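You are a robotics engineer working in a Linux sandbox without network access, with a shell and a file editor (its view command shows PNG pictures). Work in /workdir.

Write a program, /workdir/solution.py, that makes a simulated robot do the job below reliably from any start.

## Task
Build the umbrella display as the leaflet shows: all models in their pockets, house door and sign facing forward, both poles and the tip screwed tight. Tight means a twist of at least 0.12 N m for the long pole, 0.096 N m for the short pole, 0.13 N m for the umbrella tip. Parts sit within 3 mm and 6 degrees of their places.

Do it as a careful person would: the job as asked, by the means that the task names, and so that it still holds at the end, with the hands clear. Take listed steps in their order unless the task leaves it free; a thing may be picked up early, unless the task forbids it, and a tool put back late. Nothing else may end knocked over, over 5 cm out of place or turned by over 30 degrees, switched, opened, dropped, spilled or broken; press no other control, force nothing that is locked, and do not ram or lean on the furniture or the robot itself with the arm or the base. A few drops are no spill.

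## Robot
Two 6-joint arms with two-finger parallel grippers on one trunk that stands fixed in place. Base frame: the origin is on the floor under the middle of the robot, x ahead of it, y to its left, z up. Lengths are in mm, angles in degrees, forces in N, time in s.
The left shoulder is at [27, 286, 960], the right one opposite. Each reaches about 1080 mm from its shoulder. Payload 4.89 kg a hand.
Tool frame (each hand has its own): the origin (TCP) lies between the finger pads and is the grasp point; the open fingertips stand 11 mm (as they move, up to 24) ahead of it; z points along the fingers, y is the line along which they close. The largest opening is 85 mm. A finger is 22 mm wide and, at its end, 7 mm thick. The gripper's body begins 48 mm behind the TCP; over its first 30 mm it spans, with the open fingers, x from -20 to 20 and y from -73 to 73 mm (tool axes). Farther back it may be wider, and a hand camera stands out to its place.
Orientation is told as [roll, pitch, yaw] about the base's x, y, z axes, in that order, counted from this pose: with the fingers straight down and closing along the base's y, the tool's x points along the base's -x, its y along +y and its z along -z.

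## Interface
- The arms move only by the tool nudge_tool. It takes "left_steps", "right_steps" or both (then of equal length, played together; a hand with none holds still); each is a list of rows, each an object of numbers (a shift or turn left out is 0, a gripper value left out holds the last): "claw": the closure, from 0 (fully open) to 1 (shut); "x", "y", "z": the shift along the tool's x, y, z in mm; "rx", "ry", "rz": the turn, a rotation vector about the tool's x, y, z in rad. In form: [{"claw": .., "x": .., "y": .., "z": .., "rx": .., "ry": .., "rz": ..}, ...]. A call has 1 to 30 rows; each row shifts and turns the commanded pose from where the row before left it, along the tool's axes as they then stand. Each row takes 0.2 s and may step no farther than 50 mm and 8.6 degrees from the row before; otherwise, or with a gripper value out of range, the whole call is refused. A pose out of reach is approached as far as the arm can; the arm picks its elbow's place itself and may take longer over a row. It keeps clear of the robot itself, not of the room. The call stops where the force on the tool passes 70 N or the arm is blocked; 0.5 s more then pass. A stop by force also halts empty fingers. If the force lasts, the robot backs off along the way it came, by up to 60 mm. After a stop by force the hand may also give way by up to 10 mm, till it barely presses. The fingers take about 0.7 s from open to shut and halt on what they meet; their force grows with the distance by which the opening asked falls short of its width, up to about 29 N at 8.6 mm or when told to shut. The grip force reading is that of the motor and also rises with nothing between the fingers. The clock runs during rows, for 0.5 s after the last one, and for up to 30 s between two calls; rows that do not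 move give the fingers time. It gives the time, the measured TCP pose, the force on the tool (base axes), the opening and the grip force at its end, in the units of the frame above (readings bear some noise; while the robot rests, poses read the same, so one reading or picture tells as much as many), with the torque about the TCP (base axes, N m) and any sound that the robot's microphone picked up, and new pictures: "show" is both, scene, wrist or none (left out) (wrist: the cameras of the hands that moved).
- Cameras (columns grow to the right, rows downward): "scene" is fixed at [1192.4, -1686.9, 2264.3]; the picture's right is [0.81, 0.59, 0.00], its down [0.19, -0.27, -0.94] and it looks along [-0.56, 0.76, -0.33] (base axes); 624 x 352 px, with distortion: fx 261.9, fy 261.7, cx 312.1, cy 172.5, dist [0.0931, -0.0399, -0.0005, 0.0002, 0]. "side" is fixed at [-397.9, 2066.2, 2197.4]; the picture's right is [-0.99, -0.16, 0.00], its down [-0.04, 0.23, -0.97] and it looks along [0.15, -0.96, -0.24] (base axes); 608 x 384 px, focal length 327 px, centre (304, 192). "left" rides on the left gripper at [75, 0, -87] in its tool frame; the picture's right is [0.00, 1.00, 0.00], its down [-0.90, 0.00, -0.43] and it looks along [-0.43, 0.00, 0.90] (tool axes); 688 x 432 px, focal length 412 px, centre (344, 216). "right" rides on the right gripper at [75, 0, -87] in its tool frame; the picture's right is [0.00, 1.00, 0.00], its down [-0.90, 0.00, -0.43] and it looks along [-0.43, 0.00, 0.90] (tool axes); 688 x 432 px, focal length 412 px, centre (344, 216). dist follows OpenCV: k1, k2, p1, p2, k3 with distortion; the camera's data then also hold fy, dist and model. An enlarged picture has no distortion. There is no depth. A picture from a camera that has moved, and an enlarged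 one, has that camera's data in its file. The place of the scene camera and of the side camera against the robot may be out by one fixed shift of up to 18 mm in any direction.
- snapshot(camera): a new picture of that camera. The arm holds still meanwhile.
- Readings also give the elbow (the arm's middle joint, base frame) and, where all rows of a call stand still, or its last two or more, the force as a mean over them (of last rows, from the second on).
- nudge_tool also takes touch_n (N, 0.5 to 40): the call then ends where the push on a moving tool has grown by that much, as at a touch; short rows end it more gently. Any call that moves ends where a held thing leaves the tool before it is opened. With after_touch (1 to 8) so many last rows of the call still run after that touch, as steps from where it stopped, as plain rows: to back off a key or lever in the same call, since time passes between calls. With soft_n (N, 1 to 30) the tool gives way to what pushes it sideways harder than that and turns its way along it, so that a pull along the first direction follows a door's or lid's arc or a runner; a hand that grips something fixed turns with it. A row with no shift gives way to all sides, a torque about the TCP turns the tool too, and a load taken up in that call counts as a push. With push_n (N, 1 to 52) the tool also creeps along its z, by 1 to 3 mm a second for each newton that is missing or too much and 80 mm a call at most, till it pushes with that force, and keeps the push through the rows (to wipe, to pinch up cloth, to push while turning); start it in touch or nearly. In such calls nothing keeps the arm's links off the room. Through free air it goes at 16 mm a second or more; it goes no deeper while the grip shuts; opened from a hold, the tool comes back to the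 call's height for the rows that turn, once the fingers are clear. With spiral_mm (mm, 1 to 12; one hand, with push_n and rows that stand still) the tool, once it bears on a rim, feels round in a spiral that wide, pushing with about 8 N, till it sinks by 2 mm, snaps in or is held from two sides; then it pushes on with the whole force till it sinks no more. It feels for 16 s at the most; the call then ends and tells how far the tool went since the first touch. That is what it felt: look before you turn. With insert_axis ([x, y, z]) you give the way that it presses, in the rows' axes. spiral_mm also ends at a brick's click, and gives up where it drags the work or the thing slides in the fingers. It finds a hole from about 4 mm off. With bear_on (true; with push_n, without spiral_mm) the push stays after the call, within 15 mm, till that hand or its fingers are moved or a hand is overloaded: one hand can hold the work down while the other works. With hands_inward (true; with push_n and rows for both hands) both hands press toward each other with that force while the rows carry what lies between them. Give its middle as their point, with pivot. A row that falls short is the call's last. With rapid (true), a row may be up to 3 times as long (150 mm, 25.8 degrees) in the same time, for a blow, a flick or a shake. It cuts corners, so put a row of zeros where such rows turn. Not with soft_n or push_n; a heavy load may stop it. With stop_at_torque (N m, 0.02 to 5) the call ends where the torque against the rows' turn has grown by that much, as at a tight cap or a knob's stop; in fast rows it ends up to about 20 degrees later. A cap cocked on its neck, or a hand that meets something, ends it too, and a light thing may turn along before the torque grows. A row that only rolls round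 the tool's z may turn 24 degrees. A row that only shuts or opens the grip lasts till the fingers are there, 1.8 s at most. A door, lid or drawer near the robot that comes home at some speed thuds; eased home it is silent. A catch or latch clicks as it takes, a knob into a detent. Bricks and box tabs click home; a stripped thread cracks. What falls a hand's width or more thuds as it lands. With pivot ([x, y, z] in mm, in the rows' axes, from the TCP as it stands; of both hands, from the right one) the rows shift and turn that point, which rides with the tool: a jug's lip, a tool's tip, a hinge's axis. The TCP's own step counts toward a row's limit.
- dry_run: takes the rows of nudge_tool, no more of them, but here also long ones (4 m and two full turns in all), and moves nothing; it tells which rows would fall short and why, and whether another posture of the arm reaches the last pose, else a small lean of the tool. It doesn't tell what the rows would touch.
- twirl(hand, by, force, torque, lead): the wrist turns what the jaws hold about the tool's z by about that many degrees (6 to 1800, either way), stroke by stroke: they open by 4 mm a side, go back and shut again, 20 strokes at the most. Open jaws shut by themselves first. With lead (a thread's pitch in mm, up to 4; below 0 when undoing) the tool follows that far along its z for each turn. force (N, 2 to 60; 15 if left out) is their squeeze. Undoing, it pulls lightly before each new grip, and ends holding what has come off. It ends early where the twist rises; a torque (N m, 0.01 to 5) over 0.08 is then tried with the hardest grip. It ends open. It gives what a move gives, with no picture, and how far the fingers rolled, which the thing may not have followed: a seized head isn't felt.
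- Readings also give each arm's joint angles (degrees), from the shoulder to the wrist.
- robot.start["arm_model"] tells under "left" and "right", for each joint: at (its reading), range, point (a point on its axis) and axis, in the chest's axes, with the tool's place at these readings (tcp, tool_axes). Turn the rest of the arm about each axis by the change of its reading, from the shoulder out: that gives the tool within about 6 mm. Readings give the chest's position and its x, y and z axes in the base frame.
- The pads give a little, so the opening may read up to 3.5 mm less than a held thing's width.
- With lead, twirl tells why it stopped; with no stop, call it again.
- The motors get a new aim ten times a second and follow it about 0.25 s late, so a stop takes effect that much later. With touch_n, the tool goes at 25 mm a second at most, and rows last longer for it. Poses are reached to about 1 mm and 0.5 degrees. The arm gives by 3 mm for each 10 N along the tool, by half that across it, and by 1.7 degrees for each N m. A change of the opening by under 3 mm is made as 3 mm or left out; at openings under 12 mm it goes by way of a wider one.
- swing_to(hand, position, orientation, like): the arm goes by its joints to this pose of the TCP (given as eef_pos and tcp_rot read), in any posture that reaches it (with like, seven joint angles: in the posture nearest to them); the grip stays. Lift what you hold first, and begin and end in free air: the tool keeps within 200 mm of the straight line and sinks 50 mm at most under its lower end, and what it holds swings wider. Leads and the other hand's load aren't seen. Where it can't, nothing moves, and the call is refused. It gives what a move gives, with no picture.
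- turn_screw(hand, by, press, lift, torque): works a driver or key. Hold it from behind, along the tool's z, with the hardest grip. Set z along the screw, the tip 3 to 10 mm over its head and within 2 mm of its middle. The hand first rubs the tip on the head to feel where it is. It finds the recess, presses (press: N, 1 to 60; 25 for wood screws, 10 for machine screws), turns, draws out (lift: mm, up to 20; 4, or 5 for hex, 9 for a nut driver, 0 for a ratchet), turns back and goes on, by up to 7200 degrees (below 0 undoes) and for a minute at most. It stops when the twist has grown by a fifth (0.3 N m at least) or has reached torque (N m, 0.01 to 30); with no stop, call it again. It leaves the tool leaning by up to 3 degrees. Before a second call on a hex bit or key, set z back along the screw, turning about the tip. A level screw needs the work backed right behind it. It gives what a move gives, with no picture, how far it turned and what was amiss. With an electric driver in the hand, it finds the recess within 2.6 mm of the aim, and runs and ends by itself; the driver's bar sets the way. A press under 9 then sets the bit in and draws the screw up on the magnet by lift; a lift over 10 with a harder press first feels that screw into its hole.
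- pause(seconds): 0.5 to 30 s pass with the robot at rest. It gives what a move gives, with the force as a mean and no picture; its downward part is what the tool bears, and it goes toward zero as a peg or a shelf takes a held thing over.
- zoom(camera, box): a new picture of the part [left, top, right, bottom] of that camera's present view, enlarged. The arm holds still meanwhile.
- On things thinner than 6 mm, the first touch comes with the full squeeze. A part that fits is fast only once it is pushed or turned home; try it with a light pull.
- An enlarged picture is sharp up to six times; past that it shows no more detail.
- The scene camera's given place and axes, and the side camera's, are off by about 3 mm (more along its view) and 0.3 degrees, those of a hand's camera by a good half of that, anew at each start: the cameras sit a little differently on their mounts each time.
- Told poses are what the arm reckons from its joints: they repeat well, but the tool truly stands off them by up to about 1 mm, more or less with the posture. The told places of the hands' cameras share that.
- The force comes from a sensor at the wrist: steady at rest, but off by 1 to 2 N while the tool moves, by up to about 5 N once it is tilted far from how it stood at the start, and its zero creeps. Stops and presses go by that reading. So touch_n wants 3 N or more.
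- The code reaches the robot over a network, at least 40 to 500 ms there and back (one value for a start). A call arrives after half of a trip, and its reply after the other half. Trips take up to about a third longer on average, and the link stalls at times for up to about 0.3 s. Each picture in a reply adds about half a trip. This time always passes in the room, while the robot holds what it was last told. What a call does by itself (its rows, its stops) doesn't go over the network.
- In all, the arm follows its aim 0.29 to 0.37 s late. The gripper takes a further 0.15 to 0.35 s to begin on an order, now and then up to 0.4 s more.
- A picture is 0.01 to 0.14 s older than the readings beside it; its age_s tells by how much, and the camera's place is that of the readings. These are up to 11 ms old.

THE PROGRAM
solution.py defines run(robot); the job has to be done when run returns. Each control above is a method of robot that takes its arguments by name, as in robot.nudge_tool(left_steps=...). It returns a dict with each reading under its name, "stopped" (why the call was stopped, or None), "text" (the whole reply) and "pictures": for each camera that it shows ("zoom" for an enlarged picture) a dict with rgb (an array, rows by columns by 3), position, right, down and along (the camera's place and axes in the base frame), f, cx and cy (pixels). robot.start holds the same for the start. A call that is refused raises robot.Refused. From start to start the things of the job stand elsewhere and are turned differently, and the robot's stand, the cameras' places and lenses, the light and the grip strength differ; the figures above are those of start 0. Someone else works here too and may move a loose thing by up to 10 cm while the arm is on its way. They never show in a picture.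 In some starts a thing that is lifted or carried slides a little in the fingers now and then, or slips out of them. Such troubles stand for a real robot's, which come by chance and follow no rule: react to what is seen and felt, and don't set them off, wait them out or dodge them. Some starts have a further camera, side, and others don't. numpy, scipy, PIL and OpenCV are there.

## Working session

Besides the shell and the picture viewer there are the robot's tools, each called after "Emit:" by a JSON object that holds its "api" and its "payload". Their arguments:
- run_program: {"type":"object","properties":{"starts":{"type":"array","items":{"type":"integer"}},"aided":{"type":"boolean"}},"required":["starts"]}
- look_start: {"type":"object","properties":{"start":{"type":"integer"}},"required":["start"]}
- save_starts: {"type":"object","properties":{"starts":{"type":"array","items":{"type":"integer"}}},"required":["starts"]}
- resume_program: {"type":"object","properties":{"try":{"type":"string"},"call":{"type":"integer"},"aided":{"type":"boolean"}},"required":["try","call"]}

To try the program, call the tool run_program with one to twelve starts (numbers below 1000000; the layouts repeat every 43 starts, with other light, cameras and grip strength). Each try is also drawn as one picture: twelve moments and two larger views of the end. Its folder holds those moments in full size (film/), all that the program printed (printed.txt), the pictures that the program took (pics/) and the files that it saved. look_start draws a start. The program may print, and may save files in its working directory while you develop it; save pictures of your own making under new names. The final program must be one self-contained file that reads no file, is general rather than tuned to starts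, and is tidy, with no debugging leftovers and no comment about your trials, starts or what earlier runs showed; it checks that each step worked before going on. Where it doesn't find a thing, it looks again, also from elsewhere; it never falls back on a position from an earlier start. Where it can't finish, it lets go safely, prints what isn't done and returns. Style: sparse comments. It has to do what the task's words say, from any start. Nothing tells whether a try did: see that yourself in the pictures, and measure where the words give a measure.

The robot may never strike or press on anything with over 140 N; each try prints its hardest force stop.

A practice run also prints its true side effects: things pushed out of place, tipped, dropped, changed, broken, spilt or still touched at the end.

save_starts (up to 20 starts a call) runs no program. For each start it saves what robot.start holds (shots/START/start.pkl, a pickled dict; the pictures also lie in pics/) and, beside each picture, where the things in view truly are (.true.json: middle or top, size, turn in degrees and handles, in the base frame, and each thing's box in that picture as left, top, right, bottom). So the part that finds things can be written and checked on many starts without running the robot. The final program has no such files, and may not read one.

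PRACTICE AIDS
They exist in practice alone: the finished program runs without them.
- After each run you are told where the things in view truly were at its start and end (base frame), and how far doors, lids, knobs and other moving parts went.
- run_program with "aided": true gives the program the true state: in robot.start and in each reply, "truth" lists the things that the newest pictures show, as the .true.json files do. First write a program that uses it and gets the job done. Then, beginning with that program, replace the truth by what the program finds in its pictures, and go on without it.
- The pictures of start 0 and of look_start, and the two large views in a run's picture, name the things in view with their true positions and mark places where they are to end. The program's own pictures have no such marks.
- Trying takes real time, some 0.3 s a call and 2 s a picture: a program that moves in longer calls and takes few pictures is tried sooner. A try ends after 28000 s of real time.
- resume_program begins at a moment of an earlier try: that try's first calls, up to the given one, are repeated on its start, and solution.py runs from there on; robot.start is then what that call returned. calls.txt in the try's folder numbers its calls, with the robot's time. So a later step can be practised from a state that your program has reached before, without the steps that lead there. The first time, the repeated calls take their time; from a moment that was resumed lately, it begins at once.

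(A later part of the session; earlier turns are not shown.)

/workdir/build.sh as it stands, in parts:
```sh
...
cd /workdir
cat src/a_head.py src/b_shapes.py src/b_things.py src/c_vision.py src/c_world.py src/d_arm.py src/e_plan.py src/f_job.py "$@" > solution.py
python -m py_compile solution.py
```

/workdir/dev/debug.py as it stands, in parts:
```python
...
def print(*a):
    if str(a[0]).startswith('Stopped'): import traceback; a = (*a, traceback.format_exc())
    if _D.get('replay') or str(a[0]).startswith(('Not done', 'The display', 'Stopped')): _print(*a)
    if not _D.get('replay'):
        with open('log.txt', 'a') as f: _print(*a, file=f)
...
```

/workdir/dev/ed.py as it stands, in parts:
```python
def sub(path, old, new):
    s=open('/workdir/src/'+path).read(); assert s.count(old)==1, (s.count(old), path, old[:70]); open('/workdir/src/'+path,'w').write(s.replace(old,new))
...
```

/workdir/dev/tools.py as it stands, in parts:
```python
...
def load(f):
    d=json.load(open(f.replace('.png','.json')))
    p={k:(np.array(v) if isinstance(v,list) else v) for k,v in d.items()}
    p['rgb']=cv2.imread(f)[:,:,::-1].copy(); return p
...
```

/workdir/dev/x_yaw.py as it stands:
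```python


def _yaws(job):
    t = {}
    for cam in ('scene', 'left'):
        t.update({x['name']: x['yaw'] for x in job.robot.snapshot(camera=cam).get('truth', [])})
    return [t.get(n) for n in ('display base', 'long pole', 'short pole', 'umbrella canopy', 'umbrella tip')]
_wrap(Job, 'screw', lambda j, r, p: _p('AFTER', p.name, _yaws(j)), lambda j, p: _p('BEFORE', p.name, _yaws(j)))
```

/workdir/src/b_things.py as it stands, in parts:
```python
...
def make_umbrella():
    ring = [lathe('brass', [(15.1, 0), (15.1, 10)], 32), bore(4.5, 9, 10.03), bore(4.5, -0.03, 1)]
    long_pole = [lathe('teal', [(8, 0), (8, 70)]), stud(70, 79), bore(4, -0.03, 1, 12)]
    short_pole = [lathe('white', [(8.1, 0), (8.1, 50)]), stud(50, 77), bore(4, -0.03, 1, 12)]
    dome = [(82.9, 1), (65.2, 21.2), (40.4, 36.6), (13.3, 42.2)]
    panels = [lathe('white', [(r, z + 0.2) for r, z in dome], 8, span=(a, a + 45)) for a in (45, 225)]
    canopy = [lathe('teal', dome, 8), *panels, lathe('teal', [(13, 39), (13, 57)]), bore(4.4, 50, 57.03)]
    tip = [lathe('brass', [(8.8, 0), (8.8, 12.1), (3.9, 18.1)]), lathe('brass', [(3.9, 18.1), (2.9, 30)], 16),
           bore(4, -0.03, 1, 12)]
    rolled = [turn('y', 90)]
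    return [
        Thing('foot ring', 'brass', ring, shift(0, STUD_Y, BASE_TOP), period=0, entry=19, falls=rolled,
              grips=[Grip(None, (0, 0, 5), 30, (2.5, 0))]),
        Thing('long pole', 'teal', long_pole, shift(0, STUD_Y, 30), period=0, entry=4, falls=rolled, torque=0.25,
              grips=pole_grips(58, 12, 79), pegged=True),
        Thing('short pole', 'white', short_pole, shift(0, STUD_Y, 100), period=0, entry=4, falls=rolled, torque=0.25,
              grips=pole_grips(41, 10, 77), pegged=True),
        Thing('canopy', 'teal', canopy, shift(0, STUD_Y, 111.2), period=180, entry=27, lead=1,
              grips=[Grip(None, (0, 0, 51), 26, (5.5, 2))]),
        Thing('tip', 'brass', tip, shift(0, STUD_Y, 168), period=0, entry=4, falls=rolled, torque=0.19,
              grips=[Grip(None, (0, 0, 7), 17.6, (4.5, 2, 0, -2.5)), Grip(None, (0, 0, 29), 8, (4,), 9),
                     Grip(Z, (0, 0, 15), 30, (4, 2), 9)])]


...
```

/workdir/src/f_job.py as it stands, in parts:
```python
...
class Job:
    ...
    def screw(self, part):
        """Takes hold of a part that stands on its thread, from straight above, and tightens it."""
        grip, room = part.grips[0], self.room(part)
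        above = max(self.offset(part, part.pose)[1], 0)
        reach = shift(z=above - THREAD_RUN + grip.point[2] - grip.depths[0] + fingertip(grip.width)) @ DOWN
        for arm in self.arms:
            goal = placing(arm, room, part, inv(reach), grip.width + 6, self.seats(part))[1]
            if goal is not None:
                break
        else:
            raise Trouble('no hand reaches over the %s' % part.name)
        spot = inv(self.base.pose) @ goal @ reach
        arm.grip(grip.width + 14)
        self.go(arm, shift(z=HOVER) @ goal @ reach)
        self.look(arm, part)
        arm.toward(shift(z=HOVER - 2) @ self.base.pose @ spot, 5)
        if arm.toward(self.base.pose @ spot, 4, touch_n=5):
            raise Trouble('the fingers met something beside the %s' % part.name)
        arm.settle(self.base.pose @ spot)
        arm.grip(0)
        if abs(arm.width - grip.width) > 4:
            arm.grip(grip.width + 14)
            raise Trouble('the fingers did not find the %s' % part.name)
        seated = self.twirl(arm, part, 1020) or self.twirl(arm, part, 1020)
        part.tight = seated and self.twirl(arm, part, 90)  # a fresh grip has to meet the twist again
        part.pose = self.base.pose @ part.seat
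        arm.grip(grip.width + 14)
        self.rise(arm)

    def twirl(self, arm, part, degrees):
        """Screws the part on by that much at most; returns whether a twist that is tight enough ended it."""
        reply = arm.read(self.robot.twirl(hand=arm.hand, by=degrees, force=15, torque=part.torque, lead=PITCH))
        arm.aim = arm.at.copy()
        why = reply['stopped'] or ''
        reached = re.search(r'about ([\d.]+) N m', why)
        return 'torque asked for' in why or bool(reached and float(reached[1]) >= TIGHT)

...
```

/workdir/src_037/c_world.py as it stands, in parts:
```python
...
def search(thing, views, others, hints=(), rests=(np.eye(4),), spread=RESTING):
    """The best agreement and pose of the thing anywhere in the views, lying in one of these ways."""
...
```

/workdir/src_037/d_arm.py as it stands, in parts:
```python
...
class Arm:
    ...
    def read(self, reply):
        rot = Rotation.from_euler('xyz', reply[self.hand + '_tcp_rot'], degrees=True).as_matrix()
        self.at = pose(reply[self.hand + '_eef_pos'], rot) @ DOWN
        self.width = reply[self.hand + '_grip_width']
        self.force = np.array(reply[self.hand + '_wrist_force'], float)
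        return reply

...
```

```bash
cd /workdir; python - <<'E'
exec(open('dev/ed.py').read())
sub('f_job.py',"""        seated = self.twirl(arm, part, 1020) or self.twirl(arm, part, 1020)
        part.tight = seated and self.twirl(arm, part, 90)  # a fresh grip has to meet the twist again
""","""        part.tight = self.twirl(arm, part) or self.twirl(arm, part)
""")
sub('f_job.py',"def twirl(self, arm, part, degrees):","def twirl(self, arm, part):")
sub('f_job.py',"Screws the part on by that much at most; returns whether a twist that is tight enough ended it.","Screws the part on by some three turns; returns whether a twist that is tight enough ended that.")
sub('f_job.py',"by=degrees","by=1020")
sub('b_things.py',"torque=0.19","torque=0.2")
sub('b_things.py',"lead=1,","lead=2,")
s=open('src/b_things.py').read().replace("torque=0.25","torque=0.26"); open('src/b_things.py','w').write(s)
E
./build.sh dev/debug.py dev/x_yaw.py; diff -r src src_037
```

```text
diff -r src/b_things.py src_037/b_things.py
123c123
<         Thing('long pole', 'teal', long_pole, shift(0, STUD_Y, 30), period=0, entry=4, falls=rolled, torque=0.26,
---
>         Thing('long pole', 'teal', long_pole, shift(0, STUD_Y, 30), period=0, entry=4, falls=rolled, torque=0.25,
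125c125
<         Thing('short pole', 'white', short_pole, shift(0, STUD_Y, 100), period=0, entry=4, falls=rolled, torque=0.26,
---
>         Thing('short pole', 'white', short_pole, shift(0, STUD_Y, 100), period=0, entry=4, falls=rolled, torque=0.25,
127c127
<         Thing('canopy', 'teal', canopy, shift(0, STUD_Y, 111.2), period=180, entry=27, lead=2,
---
>         Thing('canopy', 'teal', canopy, shift(0, STUD_Y, 111.2), period=180, entry=27, lead=1,
129c129
<         Thing('tip', 'brass', tip, shift(0, STUD_Y, 168), period=0, entry=4, falls=rolled, torque=0.2,
---
>         Thing('tip', 'brass', tip, shift(0, STUD_Y, 168), period=0, entry=4, falls=rolled, torque=0.185,
diff -r src/f_job.py src_037/f_job.py
553c553
<         return short() < 2.8 or part.entry - short() > 7
---
>         return short() < 2 or part.entry - short() > 7
586c586,596
<         part.tight = self.twirl(arm, part) or self.twirl(arm, part)
---
>         self.turn_home(arm, part)
> 
>     def turn_home(self, arm, part):
>         for _ in range(2):
>             reply = arm.read(self.robot.twirl(hand=arm.hand, by=1020, force=15, torque=part.torque, lead=PITCH))
>             arm.aim = arm.at.copy()
>             why = reply['stopped'] or ''
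>             reached = re.search(r'about ([\d.]+) N m', why)
>             part.tight = 'torque asked for' in why or bool(reached and float(reached[1]) >= TIGHT)
>             if why:
>                 break
588c598
<         arm.grip(grip.width + 14)
---
>         arm.grip(part.grips[0].width + 14)
590,597d599
< 
<     def twirl(self, arm, part):
<         """Screws the part on by some three turns; returns whether a twist that is tight enough ended that."""
<         reply = arm.read(self.robot.twirl(hand=arm.hand, by=1020, force=15, torque=part.torque, lead=PITCH))
<         arm.aim = arm.at.copy()
<         why = reply['stopped'] or ''
<         reached = re.search(r'about ([\d.]+) N m', why)
<         return 'torque asked for' in why or bool(reached and float(reached[1]) >= TIGHT)
```

Emit:
{"api": "run_program", "payload": {"starts": [148,149,151,152,153,155,156,157,158,159,160,172], "aided": true}}

```text
start 148: the program ran to its end; ended at 1328 s after 406 calls; force stops 0; side effects: none; picture: runs/041_start148/film.png
truly, at the start (base frame, mm): display house middle [443.0, -167.0, 763.0], turned -94.0 degrees; display boat middle [463.0, 118.0, 755.0], turned 59.0 degrees; display car middle [381.0, -60.0, 755.0], turned -5.0 degrees; display sign middle [665.0, 320.0, 760.0], turned -123.0 degrees; foot ring middle [535.0, 270.0, 745.0], turned -146.0 degrees; umbrella canopy middle [801.0, 193.0, 768.0], turned 15.0 degrees; long pole middle [478.0, -240.0, 789.0], turned -132.0 degrees; short pole middle [513.0, -202.0, 788.0], turned -132.0 degrees; pole board middle [513.0, -202.0, 753.0], turned -132.0 degrees; leaflet middle [835.0, -174.0, 873.0], turned -145.0 degrees; display base middle [619.0, 25.0, 759.0], turned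 -135.0 degrees
truly, at the end (base frame, mm): display house middle [680.0, 41.0, 777.0], turned -135.0 degrees; display boat middle [606.0, -36.0, 769.0], turned -135.0 degrees; display car middle [601.0, 43.0, 769.0], turned -135.0 degrees; display sign middle [570.0, 74.0, 774.0], turned -135.0 degrees; foot ring middle [633.0, 11.0, 765.0], turned -151.0 degrees; umbrella canopy middle [633.0, 10.0, 880.0], turned 44.0 degrees; umbrella tip middle [633.0, 11.0, 923.0], turned 159.0 degrees
The display is built.

start 149: the program ran to its end; ended at 1541 s after 624 calls; force stops 0; side effects: none; picture: runs/041_start149/film.png
truly, at the start (base frame, mm): display house middle [657.0, -13.0, 763.0], turned 109.0 degrees; display boat middle [733.0, -12.0, 755.0], turned -123.0 degrees; display car middle [619.0, 198.0, 755.0], turned -143.0 degrees; display sign middle [609.0, 366.0, 760.0], turned -158.0 degrees; foot ring middle [591.0, -66.0, 745.0], turned -155.0 degrees; umbrella canopy middle [827.0, 389.0, 768.0], turned -90.0 degrees; long pole middle [834.0, -89.0, 789.0], turned -115.0 degrees; short pole middle [856.0, -42.0, 788.0], turned -115.0 degrees; umbrella tip middle [806.0, -51.0, 749.0], turned -15.0 degrees; display base middle [770.0, 155.0, 759.0], turned -90.0 degrees; memory stick middle [725.0, 575.0, 773.0], turned -90.0 degrees; pole board middle [856.0, -42.0, 753.0], turned -115.0 degrees; antenna middle [795.0, 575.0, 778.0], turned -90.0 degrees; driving monitor middle [695.0, 630.0, 768.0], turned -90.0 degrees
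truly, at the end (base frame, mm): display house middle [802.0, 209.0, 777.0], turned -90.0 degrees; display boat middle [804.0, 103.0, 769.0], turned -90.0 degrees; display car middle [744.0, 155.0, 769.0], turned -90.0 degrees; display sign middle [701.0, 155.0, 774.0], turned -90.0 degrees; foot ring middle [790.0, 156.0, 765.0], turned 63.0 degrees; umbrella canopy middle [790.0, 155.0, 879.0], turned -93.0 degrees; umbrella tip middle [790.0, 155.0, 923.0], turned 131.0 degrees; driving monitor middle [695.0, 630.0, 768.0], turned -90.0 degrees
The display is built.

start 151: the program ran to its end; ended at 1578 s after 467 calls; force stops 0; side effects: none; picture: runs/041_start151/film.png
truly, at the start (base frame, mm): display house middle [583.0, 108.0, 763.0], turned 76.0 degrees; display boat middle [773.0, -39.0, 755.0], turned 105.0 degrees; display car middle [678.0, -59.0, 755.0], turned -92.0 degrees; display sign middle [604.0, 255.0, 760.0], turned -68.0 degrees; foot ring middle [816.0, -102.0, 745.0], turned 114.0 degrees; umbrella canopy middle [759.0, 354.0, 768.0], turned -21.0 degrees; long pole middle [926.0, -118.0, 789.0], turned -88.0 degrees; short pole middle [924.0, -66.0, 788.0], turned -88.0 degrees; umbrella tip middle [641.0, 33.0, 749.0], turned -161.0 degrees; display base middle [770.0, 105.0, 759.0], turned -90.0 degrees
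truly, at the end (base frame, mm): display house middle [802.0, 159.0, 777.0], turned -89.0 degrees; display boat middle [805.0, 54.0, 769.0], turned -90.0 degrees; display car middle [745.0, 105.0, 769.0], turned -90.0 degrees; display sign middle [702.0, 105.0, 774.0], turned -90.0 degrees; foot ring middle [790.0, 105.0, 765.0], turned 143.0 degrees; umbrella canopy middle [791.0, 106.0, 879.0], turned -90.0 degrees; umbrella tip middle [791.0, 105.0, 923.0], turned 144.0 degrees; driving monitor middle [695.0, 580.0, 768.0], turned -90.0 degrees
The display is built.

start 152: the program ran to its end; ended at 1328 s after 474 calls; force stops 0; side effects: none; picture: runs/041_start152/film.png
truly, at the start (base frame, mm): display house middle [985.0, -103.0, 763.0], turned -140.0 degrees; display boat middle [693.0, -104.0, 755.0], turned -82.0 degrees; display car middle [557.0, -11.0, 755.0], turned 178.0 degrees; display sign middle [507.0, 123.0, 760.0], turned -108.0 degrees; foot ring middle [837.0, 183.0, 745.0], turned -11.0 degrees; umbrella canopy middle [697.0, 356.0, 768.0], turned -145.0 degrees; long pole middle [790.0, -162.0, 789.0], turned -90.0 degrees; short pole middle [790.0, -110.0, 788.0], turned -90.0 degrees; umbrella tip middle [585.0, 117.0, 749.0], turned -180.0 degrees; memory stick middle [675.0, 525.0, 773.0], turned -90.0 degrees; display base middle [720.0, 105.0, 759.0], turned -90.0 degrees; pole board middle [790.0, -110.0, 753.0], turned -90.0 degrees; antenna middle [745.0, 525.0, 778.0], turned -90.0 degrees; driving monitor middle [645.0, 580.0, 768.0], turned -90.0 degrees; plug-in holder middle [710.0, 558.0, 750.0], turned -90.0 degrees; driving monitor middle [710.0, 580.0, 768.0], turned -90.0 degrees
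truly, at the end (base frame, mm): display house middle [752.0, 160.0, 777.0], turned -90.0 degrees; display boat middle [754.0, 53.0, 769.0], turned -90.0 degrees; display car middle [695.0, 105.0, 769.0], turned -90.0 degrees; display sign middle [651.0, 105.0, 774.0], turned -90.0 degrees; foot ring middle [741.0, 106.0, 765.0], turned -63.0 degrees; umbrella canopy middle [740.0, 105.0, 880.0], turned 91.0 degrees; umbrella tip middle [740.0, 105.0, 923.0], turned 152.0 degrees; driving monitor middle [645.0, 580.0, 768.0], turned -90.0 degrees
The display is built.

start 153: the program ran to its end; ended at 1251 s after 444 calls; force stops 0; side effects: none; picture: runs/041_start153/film.png
truly, at the start (base frame, mm): display house middle [867.0, -48.0, 763.0], turned 12.0 degrees; display boat middle [603.0, -175.0, 755.0], turned -168.0 degrees; display car middle [601.0, 142.0, 755.0], turned -143.0 degrees; display sign middle [626.0, 408.0, 760.0], turned 19.0 degrees; foot ring middle [664.0, -115.0, 745.0], turned 134.0 degrees; umbrella canopy middle [832.0, 384.0, 768.0], turned 0.0 degrees; long pole middle [751.0, -158.0, 789.0], turned -77.0 degrees; short pole middle [739.0, -107.0, 788.0], turned -77.0 degrees; umbrella tip middle [698.0, -95.0, 749.0], turned -8.0 degrees; display base middle [770.0, 105.0, 759.0], turned -90.0 degrees; pole board middle [739.0, -107.0, 753.0], turned -77.0 degrees
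truly, at the end (base frame, mm): display house middle [802.0, 159.0, 777.0], turned -90.0 degrees; display boat middle [804.0, 53.0, 769.0], turned -90.0 degrees; display car middle [745.0, 105.0, 769.0], turned -90.0 degrees; display sign middle [701.0, 105.0, 774.0], turned -90.0 degrees; foot ring middle [790.0, 106.0, 765.0], turned 163.0 degrees; umbrella canopy middle [790.0, 105.0, 879.0], turned -88.0 degrees; umbrella tip middle [790.0, 105.0, 923.0], turned 169.0 degrees; driving monitor middle [695.0, 580.0, 768.0], turned -90.0 degrees
The display is built.

start 155: the program ran to its end; ended at 1237 s after 464 calls; force stops 0; side effects: none; picture: runs/041_start155/film.png
truly, at the start (base frame, mm): display house middle [694.0, -158.0, 763.0], turned -151.0 degrees; display boat middle [596.0, -142.0, 755.0], turned -117.0 degrees; display car middle [673.0, -279.0, 755.0], turned -162.0 degrees; display sign middle [580.0, 215.0, 760.0], turned 72.0 degrees; foot ring middle [600.0, -214.0, 745.0], turned 41.0 degrees; umbrella canopy middle [851.0, 268.0, 768.0], turned -9.0 degrees; long pole middle [773.0, -271.0, 789.0], turned -87.0 degrees; short pole middle [770.0, -219.0, 788.0], turned -87.0 degrees; umbrella tip middle [725.0, -229.0, 749.0], turned -133.0 degrees; display base middle [720.0, 5.0, 759.0], turned -90.0 degrees; leaflet middle [962.0, -85.0, 873.0], turned -81.0 degrees; pole board middle [770.0, -219.0, 753.0], turned -87.0 degrees
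truly, at the end (base frame, mm): display house middle [752.0, 59.0, 777.0], turned -90.0 degrees; display boat middle [755.0, -47.0, 769.0], turned -90.0 degrees; display car middle [695.0, 5.0, 769.0], turned -90.0 degrees; display sign middle [651.0, 5.0, 774.0], turned -90.0 degrees; foot ring middle [740.0, 5.0, 765.0], turned 71.0 degrees; umbrella canopy middle [740.0, 5.0, 879.0], turned -92.0 degrees; umbrella tip middle [740.0, 5.0, 923.0], turned 84.0 degrees
The display is built.

start 156: the program ran to its end; ended at 1286 s after 435 calls; force stops 0; side effects: none; picture: runs/041_start156/film.png
truly, at the start (base frame, mm): display house middle [680.0, -148.0, 763.0], turned 93.0 degrees; display boat middle [570.0, -128.0, 755.0], turned -62.0 degrees; display car middle [522.0, 28.0, 755.0], turned -40.0 degrees; display sign middle [568.0, 369.0, 760.0], turned 141.0 degrees; foot ring middle [572.0, 256.0, 745.0], turned 47.0 degrees; umbrella canopy middle [796.0, 309.0, 768.0], turned -75.0 degrees; long pole middle [764.0, -223.0, 789.0], turned -90.0 degrees; short pole middle [764.0, -171.0, 788.0], turned -90.0 degrees; umbrella tip middle [799.0, -133.0, 751.0], turned 33.0 degrees; display base middle [720.0, 55.0, 759.0], turned -90.0 degrees; memory stick middle [675.0, 475.0, 773.0], turned -90.0 degrees; antenna middle [745.0, 475.0, 778.0], turned -90.0 degrees; pole board middle [764.0, -171.0, 753.0], turned -90.0 degrees; driving monitor middle [645.0, 530.0, 768.0], turned -90.0 degrees; plug-in holder middle [710.0, 508.0, 750.0], turned -90.0 degrees; driving monitor middle [710.0, 530.0, 768.0], turned -90.0 degrees
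truly, at the end (base frame, mm): display house middle [753.0, 109.0, 777.0], turned -90.0 degrees; display boat middle [754.0, 4.0, 769.0], turned -90.0 degrees; display car middle [695.0, 55.0, 769.0], turned -90.0 degrees; display sign middle [651.0, 55.0, 774.0], turned -90.0 degrees; umbrella canopy middle [741.0, 55.0, 880.0], turned -90.0 degrees; umbrella tip middle [740.0, 55.0, 923.0], turned 172.0 degrees; driving monitor middle [645.0, 530.0, 768.0], turned -90.0 degrees
The display is built.

start 157: the program ran to its end; ended at 1227 s after 439 calls; force stops 0; side effects: none; picture: runs/041_start157/film.png
truly, at the start (base frame, mm): display house middle [579.0, -58.0, 763.0], turned 102.0 degrees; display boat middle [875.0, 150.0, 755.0], turned 25.0 degrees; display car middle [713.0, -16.0, 755.0], turned -42.0 degrees; display sign middle [552.0, 170.0, 760.0], turned -133.0 degrees; umbrella canopy middle [709.0, 448.0, 768.0], turned 55.0 degrees; long pole middle [790.0, -62.0, 789.0], turned -90.0 degrees; short pole middle [790.0, -10.0, 788.0], turned -90.0 degrees; memory stick middle [675.0, 625.0, 773.0], turned -90.0 degrees; antenna middle [745.0, 625.0, 778.0], turned -90.0 degrees; plug-in holder middle [710.0, 658.0, 750.0], turned -90.0 degrees; driving monitor middle [645.0, 680.0, 768.0], turned -90.0 degrees; driving monitor middle [710.0, 680.0, 768.0], turned -90.0 degrees; display base middle [720.0, 205.0, 759.0], turned -90.0 degrees; driving monitor middle [775.0, 680.0, 768.0], turned -90.0 degrees; pole board middle [790.0, -10.0, 753.0], turned -90.0 degrees
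truly, at the end (base frame, mm): display house middle [752.0, 259.0, 777.0], turned -90.0 degrees; display boat middle [754.0, 153.0, 769.0], turned -90.0 degrees; display car middle [694.0, 205.0, 769.0], turned -90.0 degrees; display sign middle [651.0, 205.0, 774.0], turned -90.0 degrees; foot ring middle [741.0, 205.0, 765.0], turned -74.0 degrees; umbrella canopy middle [739.0, 205.0, 880.0], turned 91.0 degrees; umbrella tip middle [740.0, 205.0, 923.0], turned 172.0 degrees; driving monitor middle [645.0, 680.0, 768.0], turned -90.0 degrees
The display is built.

start 158: the program ran to its end; ended at 1398 s after 524 calls; force stops 0; side effects: none; picture: runs/041_start158/film.png
truly, at the start (base frame, mm): display house middle [589.0, 83.0, 763.0], turned 51.0 degrees; display boat middle [617.0, -136.0, 755.0], turned 160.0 degrees; display car middle [715.0, -70.0, 755.0], turned -43.0 degrees; display sign middle [640.0, 192.0, 760.0], turned 86.0 degrees; foot ring middle [589.0, 159.0, 745.0], turned -110.0 degrees; umbrella canopy middle [745.0, 384.0, 768.0], turned -16.0 degrees; long pole middle [829.0, -168.0, 789.0], turned -90.0 degrees; short pole middle [829.0, -116.0, 788.0], turned -90.0 degrees; umbrella tip middle [602.0, -44.0, 749.0], turned -176.0 degrees; display base middle [770.0, 105.0, 759.0], turned -90.0 degrees; pole board middle [829.0, -116.0, 753.0], turned -90.0 degrees
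truly, at the end (base frame, mm): display house middle [802.0, 159.0, 777.0], turned -89.0 degrees; display boat middle [805.0, 53.0, 769.0], turned -90.0 degrees; display car middle [745.0, 105.0, 769.0], turned -90.0 degrees; display sign middle [702.0, 104.0, 774.0], turned -89.0 degrees; foot ring middle [790.0, 105.0, 765.0], turned -153.0 degrees; umbrella canopy middle [790.0, 105.0, 880.0], turned -92.0 degrees; long pole middle [791.0, 105.0, 809.0], turned -89.0 degrees; umbrella tip middle [791.0, 105.0, 923.0], turned -134.0 degrees; driving monitor middle [695.0, 580.0, 768.0], turned -90.0 degrees
The display is built.

start 159: the program ran to its end; ended at 1709 s after 578 calls; force stops 0; side effects: none; picture: runs/041_start159/film.png
truly, at the start (base frame, mm): display house middle [914.0, 169.0, 763.0], turned -147.0 degrees; display boat middle [715.0, -14.0, 755.0], turned -96.0 degrees; display car middle [736.0, -71.0, 755.0], turned -7.0 degrees; display sign middle [625.0, 370.0, 760.0], turned -113.0 degrees; foot ring middle [612.0, 218.0, 745.0], turned -145.0 degrees; umbrella canopy middle [815.0, 390.0, 768.0], turned 27.0 degrees; long pole middle [832.0, -133.0, 789.0], turned -91.0 degrees; short pole middle [833.0, -81.0, 788.0], turned -91.0 degrees; umbrella tip middle [562.0, 35.0, 749.0], turned -71.0 degrees; display base middle [770.0, 155.0, 759.0], turned -90.0 degrees; memory stick middle [725.0, 575.0, 773.0], turned -90.0 degrees; antenna middle [795.0, 575.0, 778.0], turned -90.0 degrees; pole board middle [833.0, -81.0, 753.0], turned -91.0 degrees
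truly, at the end (base frame, mm): display house middle [802.0, 209.0, 777.0], turned -90.0 degrees; display boat middle [804.0, 103.0, 769.0], turned -90.0 degrees; display car middle [744.0, 155.0, 769.0], turned -90.0 degrees; display sign middle [701.0, 155.0, 774.0], turned -90.0 degrees; umbrella canopy middle [791.0, 155.0, 879.0], turned -90.0 degrees; umbrella tip middle [790.0, 155.0, 923.0], turned 154.0 degrees
The display is built.

start 160: the program ran to its end; ended at 1262 s after 407 calls; force stops 0; side effects: none; picture: runs/041_start160/film.png
truly, at the start (base frame, mm): display house middle [562.0, 152.0, 763.0], turned 28.0 degrees; display boat middle [631.0, -62.0, 755.0], turned 60.0 degrees; display car middle [545.0, -132.0, 755.0], turned 55.0 degrees; display sign middle [578.0, 376.0, 760.0], turned 107.0 degrees; foot ring middle [588.0, 239.0, 745.0], turned -100.0 degrees; umbrella canopy middle [774.0, 402.0, 768.0], turned -143.0 degrees; long pole middle [776.0, -124.0, 789.0], turned -115.0 degrees; short pole middle [798.0, -77.0, 788.0], turned -115.0 degrees; umbrella tip middle [531.0, -58.0, 749.0], turned -163.0 degrees; memory stick middle [675.0, 575.0, 773.0], turned -90.0 degrees; antenna middle [745.0, 575.0, 778.0], turned -90.0 degrees; display base middle [720.0, 155.0, 759.0], turned -90.0 degrees; driving monitor middle [645.0, 630.0, 768.0], turned -90.0 degrees; plug-in holder middle [710.0, 608.0, 750.0], turned -90.0 degrees; driving monitor middle [710.0, 630.0, 768.0], turned -90.0 degrees; driving monitor middle [775.0, 630.0, 768.0], turned -90.0 degrees
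truly, at the end (base frame, mm): display house middle [752.0, 210.0, 777.0], turned -90.0 degrees; display boat middle [755.0, 104.0, 769.0], turned -89.0 degrees; display car middle [695.0, 155.0, 769.0], turned -90.0 degrees; display sign middle [652.0, 155.0, 774.0], turned -90.0 degrees; foot ring middle [740.0, 156.0, 765.0], turned -141.0 degrees; umbrella canopy middle [740.0, 156.0, 880.0], turned -90.0 degrees; umbrella tip middle [741.0, 156.0, 923.0], turned 157.0 degrees; driving monitor middle [645.0, 630.0, 768.0], turned -90.0 degrees; memory stick middle [675.0, 575.0, 773.0], turned -90.0 degrees
The display is built.

start 172: the program ran to its end; ended at 1194 s after 413 calls; force stops 0; side effects: none; picture: runs/041_start172/film.png
truly, at the start (base frame, mm): display house middle [889.0, -81.0, 763.0], turned -31.0 degrees; display boat middle [614.0, -132.0, 755.0], turned -130.0 degrees; display car middle [618.0, 133.0, 755.0], turned 160.0 degrees; display sign middle [587.0, 315.0, 760.0], turned -137.0 degrees; foot ring middle [638.0, -65.0, 745.0], turned -6.0 degrees; umbrella canopy middle [798.0, 382.0, 768.0], turned -161.0 degrees; long pole middle [763.0, -153.0, 789.0], turned -106.0 degrees; short pole middle [777.0, -103.0, 788.0], turned -106.0 degrees; umbrella tip middle [787.0, -215.0, 755.0], turned 27.0 degrees; display base middle [770.0, 105.0, 759.0], turned -90.0 degrees; pole board middle [777.0, -103.0, 753.0], turned -106.0 degrees; memory stick middle [725.0, 525.0, 773.0], turned -90.0 degrees
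truly, at the end (base frame, mm): display house middle [802.0, 160.0, 777.0], turned -89.0 degrees; display boat middle [804.0, 53.0, 769.0], turned -90.0 degrees; display car middle [745.0, 105.0, 769.0], turned -90.0 degrees; display sign middle [701.0, 105.0, 774.0], turned -90.0 degrees; umbrella canopy middle [790.0, 106.0, 880.0], turned 90.0 degrees; umbrella tip middle [790.0, 105.0, 923.0], turned 37.0 degrees; driving monitor middle [695.0, 580.0, 768.0], turned -90.0 degrees
The display is built.
```

```bash
cd /workdir; cp -r src src_041; cat > dev/twirls.py <<'E'
import pickle,glob,re,sys
for d in sys.argv[1:]:
    f=open(d+'/replies.pkl','rb'); out=[]
    while True:
        try: k,kw,o=pickle.load(f)
        except EOFError: break
        if k=='twirl':
            w=o['stopped'] or '-'; m=re.search(r'about ([\d.]+)',w)
            if w!='-': out.append('%.0f/%d:%s'%(o['fingers rolled'],o['strokes'], 'T' if 'asked for' in w else m[1] if m else w[:60]))
    print(d[-3:],' '.join(out[:16]))
E
python dev/twirls.py runs/041*; for r in runs/041*; do echo "${r: -3} $(grep -h 'BEFORE tip\|AFTER tip' $r/log.txt | sed -e 's/\[ *[0-9]*\] //; s/\.0//g; s/BEFORE/B/; s/AFTER/A/; s/None/-/g; s/, /,/g; s/\[-90,/[/' | tr '\n' ' ')"; done; for r in runs/041*; do echo "## ${r: -3}"; grep -h '^[a-z ]*: \|sound' $r/log.txt | cut -c1-130; done
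```

```text
148 414/5:T 413/5:T 414/6:T
149 443/5:T 417/5:0.24 412/5:T
151 447/6:T 432/5:T 411/5:T
152 453/5:0.23 427/5:0.24 424/5:T
153 443/5:0.24 427/5:0.22 449/5:T
155 442/5:0.23 417/5:0.21 412/5:T
156 442/5:0.22 417/5:0.22 412/5:T
157 443/5:0.24 417/5:0.23 450/5:T
158 442/5:0.24 416/5:0.22 448/5:T
159 453/5:T 442/6:0.24 448/5:T
160 419/5:T 423/5:T 444/5:T
172 443/5:0.22 427/5:0.22 449/5:T
148 B tip [-135,-,-,47,-175] A tip [-135,-,-,44,159] 
149 B tip [-112,-111,-89,145] A tip [-115,-114,-93,131] 
151 B tip [-87,-145,-87,159] A tip [-90,-148,-90,144] 
152 B tip [-,-,92,161] A tip [-,-,91,152] 
153 B tip [-68,-44,-88,179] A tip [-69,-45,-88,169] 
155 B tip [-,-50,-88,98] A tip [-,-54,-92,84] 
156 B tip [-,-,-88,-175] A tip [-,-,-90,172] 
157 B tip [-85,-90,92,172] A tip [-85,-91,91,172] 
158 B tip [-89,-86,-85,-89,-124] A tip [-89,-89,-88,-92,-134] 
159 B tip [-115,-141,-88,168] A tip [-117,-143,-90,154] 
160 B tip [-154,-119,-87,171] A tip [-155,-122,-90,157] 
172 B tip [-89,-96,92,48] A tip [-90,-97,90,37] 
## 148
## 149
tip: the tip does not go in
## 151
## 152
## 153
boat: the boat has moved
## 155
## 156
## 157
house: the house has moved
## 158
foot ring: the foot ring has moved
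tip: the tip has slipped from its grip
[425]     sound thud
## 159
foot ring: the foot ring has moved
## 160
house: the house has moved
## 172
foot ring: the foot ring has moved
```

```bash
cd /workdir; grep twirl runs/041_start157/calls.txt; grep -h 'twirl\|BEFORE tip\|plan tip\|sink' runs/041_start157/log.txt | tail -8 | cut -c1-170; cat > dev/e_tip4.py <<'E'
import math
import numpy as np
NAMES = ('umbrella canopy', 'umbrella tip')
def run(robot):
    def yaws():
        t = {}
        for cam in ('scene', 'left'):
            t.update({x['name']: x['yaw'] for x in robot.snapshot(camera=cam)['truth']})
            if all(n in t for n in NAMES): break
        return [t.get(n) for n in NAMES]
    def still(n=3):
        return np.mean([robot.nudge_tool(left_steps=[{}])['left_wrist_torque'][2] for _ in range(n)]).round(3)
    def steps(n, d):
        out = []
        for i in range(n):
            r = robot.nudge_tool(left_steps=[{'rz': math.radians(d)}])
            out.append('%.0f:%.2f %s' % (r['left_tcp_rot'][2], r['left_wrist_torque'][2], '%.0f,%.0f' % tuple(y or 999 for y in yaws())))
        print(' | '.join(out))
    print(yaws(), 'open', still(6), robot.start['left_joint angles'])
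    robot.nudge_tool(left_steps=[{'claw': 1.0}])
    print('shut', still(4), yaws())
    steps(12, 2)
    robot.nudge_tool(left_steps=[{'claw': 0.7}])
    print('open', still(6))
    for tq in (0.2, 0.2):
        r = robot.twirl(hand='left', by=400, force=15, torque=tq, lead=1.25)
        print(r['fingers rolled'], r['stopped'], yaws())
E
cp dev/e_tip4.py solution.py
```

```text
262 641.4 s twirl
263 688.0 s twirl
317 845.3 s twirl
318 891.9 s twirl
421 1144.3 s twirl
422 1190.5 s twirl
[317]     twirl {'hand': 'left', 'by': 1020, 'force': 15, 'torque': 0.26, 'lead': 1.25}  [('fingers rolled', 1020.0)] [740.5, 206.0, 899.1]
[318]     twirl {'hand': 'left', 'by': 1020, 'force': 15, 'torque': 0.26, 'lead': 1.25}  [('fingers rolled', 417.0)] [740.5, 205.2, 898.4]
[365]   sink in 1.2
[377]   plan tip left cost 7.8 grip None 17.6 open 32.6 lean 30/60 goal [740.73 205.71 913.03]
[398]   sink in -1.4
[409] BEFORE tip [-90.0, -85.0, -90.0, 92.0, 172.0]
[421]     twirl {'hand': 'left', 'by': 1020, 'force': 15, 'torque': 0.2, 'lead': 1.25}  [('fingers rolled', 1020.0)] [740.0, 205.6, 937.0]
[422]     twirl {'hand': 'left', 'by': 1020, 'force': 15, 'torque': 0.2, 'lead': 1.25} TIGHT [('fingers rolled', 450.0)] [740.4, 205.8, 935.4]
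```

Emit:
{"api": "resume_program", "payload": {"try": "041_start157", "call": 422, "aided": true}}

```text
start 157: the program ran to its end; ended at 1247 s after 49 calls; force stops 0; side effects: none; picture: runs/042_start157/film.png
truly, at the start (base frame, mm): display house middle [579.0, -58.0, 763.0], turned 102.0 degrees; display boat middle [875.0, 150.0, 755.0], turned 25.0 degrees; display car middle [713.0, -16.0, 755.0], turned -42.0 degrees; display sign middle [552.0, 170.0, 760.0], turned -133.0 degrees; umbrella canopy middle [709.0, 448.0, 768.0], turned 55.0 degrees; long pole middle [790.0, -62.0, 789.0], turned -90.0 degrees; short pole middle [790.0, -10.0, 788.0], turned -90.0 degrees; memory stick middle [675.0, 625.0, 773.0], turned -90.0 degrees; antenna middle [745.0, 625.0, 778.0], turned -90.0 degrees; plug-in holder middle [710.0, 658.0, 750.0], turned -90.0 degrees; driving monitor middle [645.0, 680.0, 768.0], turned -90.0 degrees; driving monitor middle [710.0, 680.0, 768.0], turned -90.0 degrees; display base middle [720.0, 205.0, 759.0], turned -90.0 degrees; driving monitor middle [775.0, 680.0, 768.0], turned -90.0 degrees; pole board middle [790.0, -10.0, 753.0], turned -90.0 degrees
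truly, at the end (base frame, mm): display house middle [752.0, 259.0, 777.0], turned -90.0 degrees; display boat middle [754.0, 153.0, 769.0], turned -90.0 degrees; display sign middle [651.0, 205.0, 774.0], turned -90.0 degrees; umbrella canopy middle [739.0, 205.0, 880.0], turned 87.0 degrees; umbrella tip middle [740.0, 205.0, 923.0], turned 167.0 degrees; display base middle [720.0, 205.0, 759.0], turned -90.0 degrees; pole board middle [790.0, -10.0, 753.0], turned -90.0 degrees; leaflet middle [1030.0, 166.0, 873.0], turned -88.0 degrees
[91.0, 172.0] open -0.007 [6.6, 32.9, 0.0, 78.2, 112.1, 89.8, 18.4]
shut 0.022 [91.0, 172.0]
10:0.19 91,171 | 8:0.17 90,171 | 6:0.16 90,170 | 4:0.15 89,170 | 2:0.14 89,170 | 0:0.14 89,169 | -2:0.15 88,169 | -4:0.13 88,168 | -6:0.13 88,168 | -8:0.13 88,168 | -10:0.14 87,168 | -12:0.11 87,167
open -0.02
20.0 the twist at the wrist rose to the torque asked for [87.0, 167.0]
0.0 the twist at the wrist rose to the torque asked for [87.0, 167.0]
```

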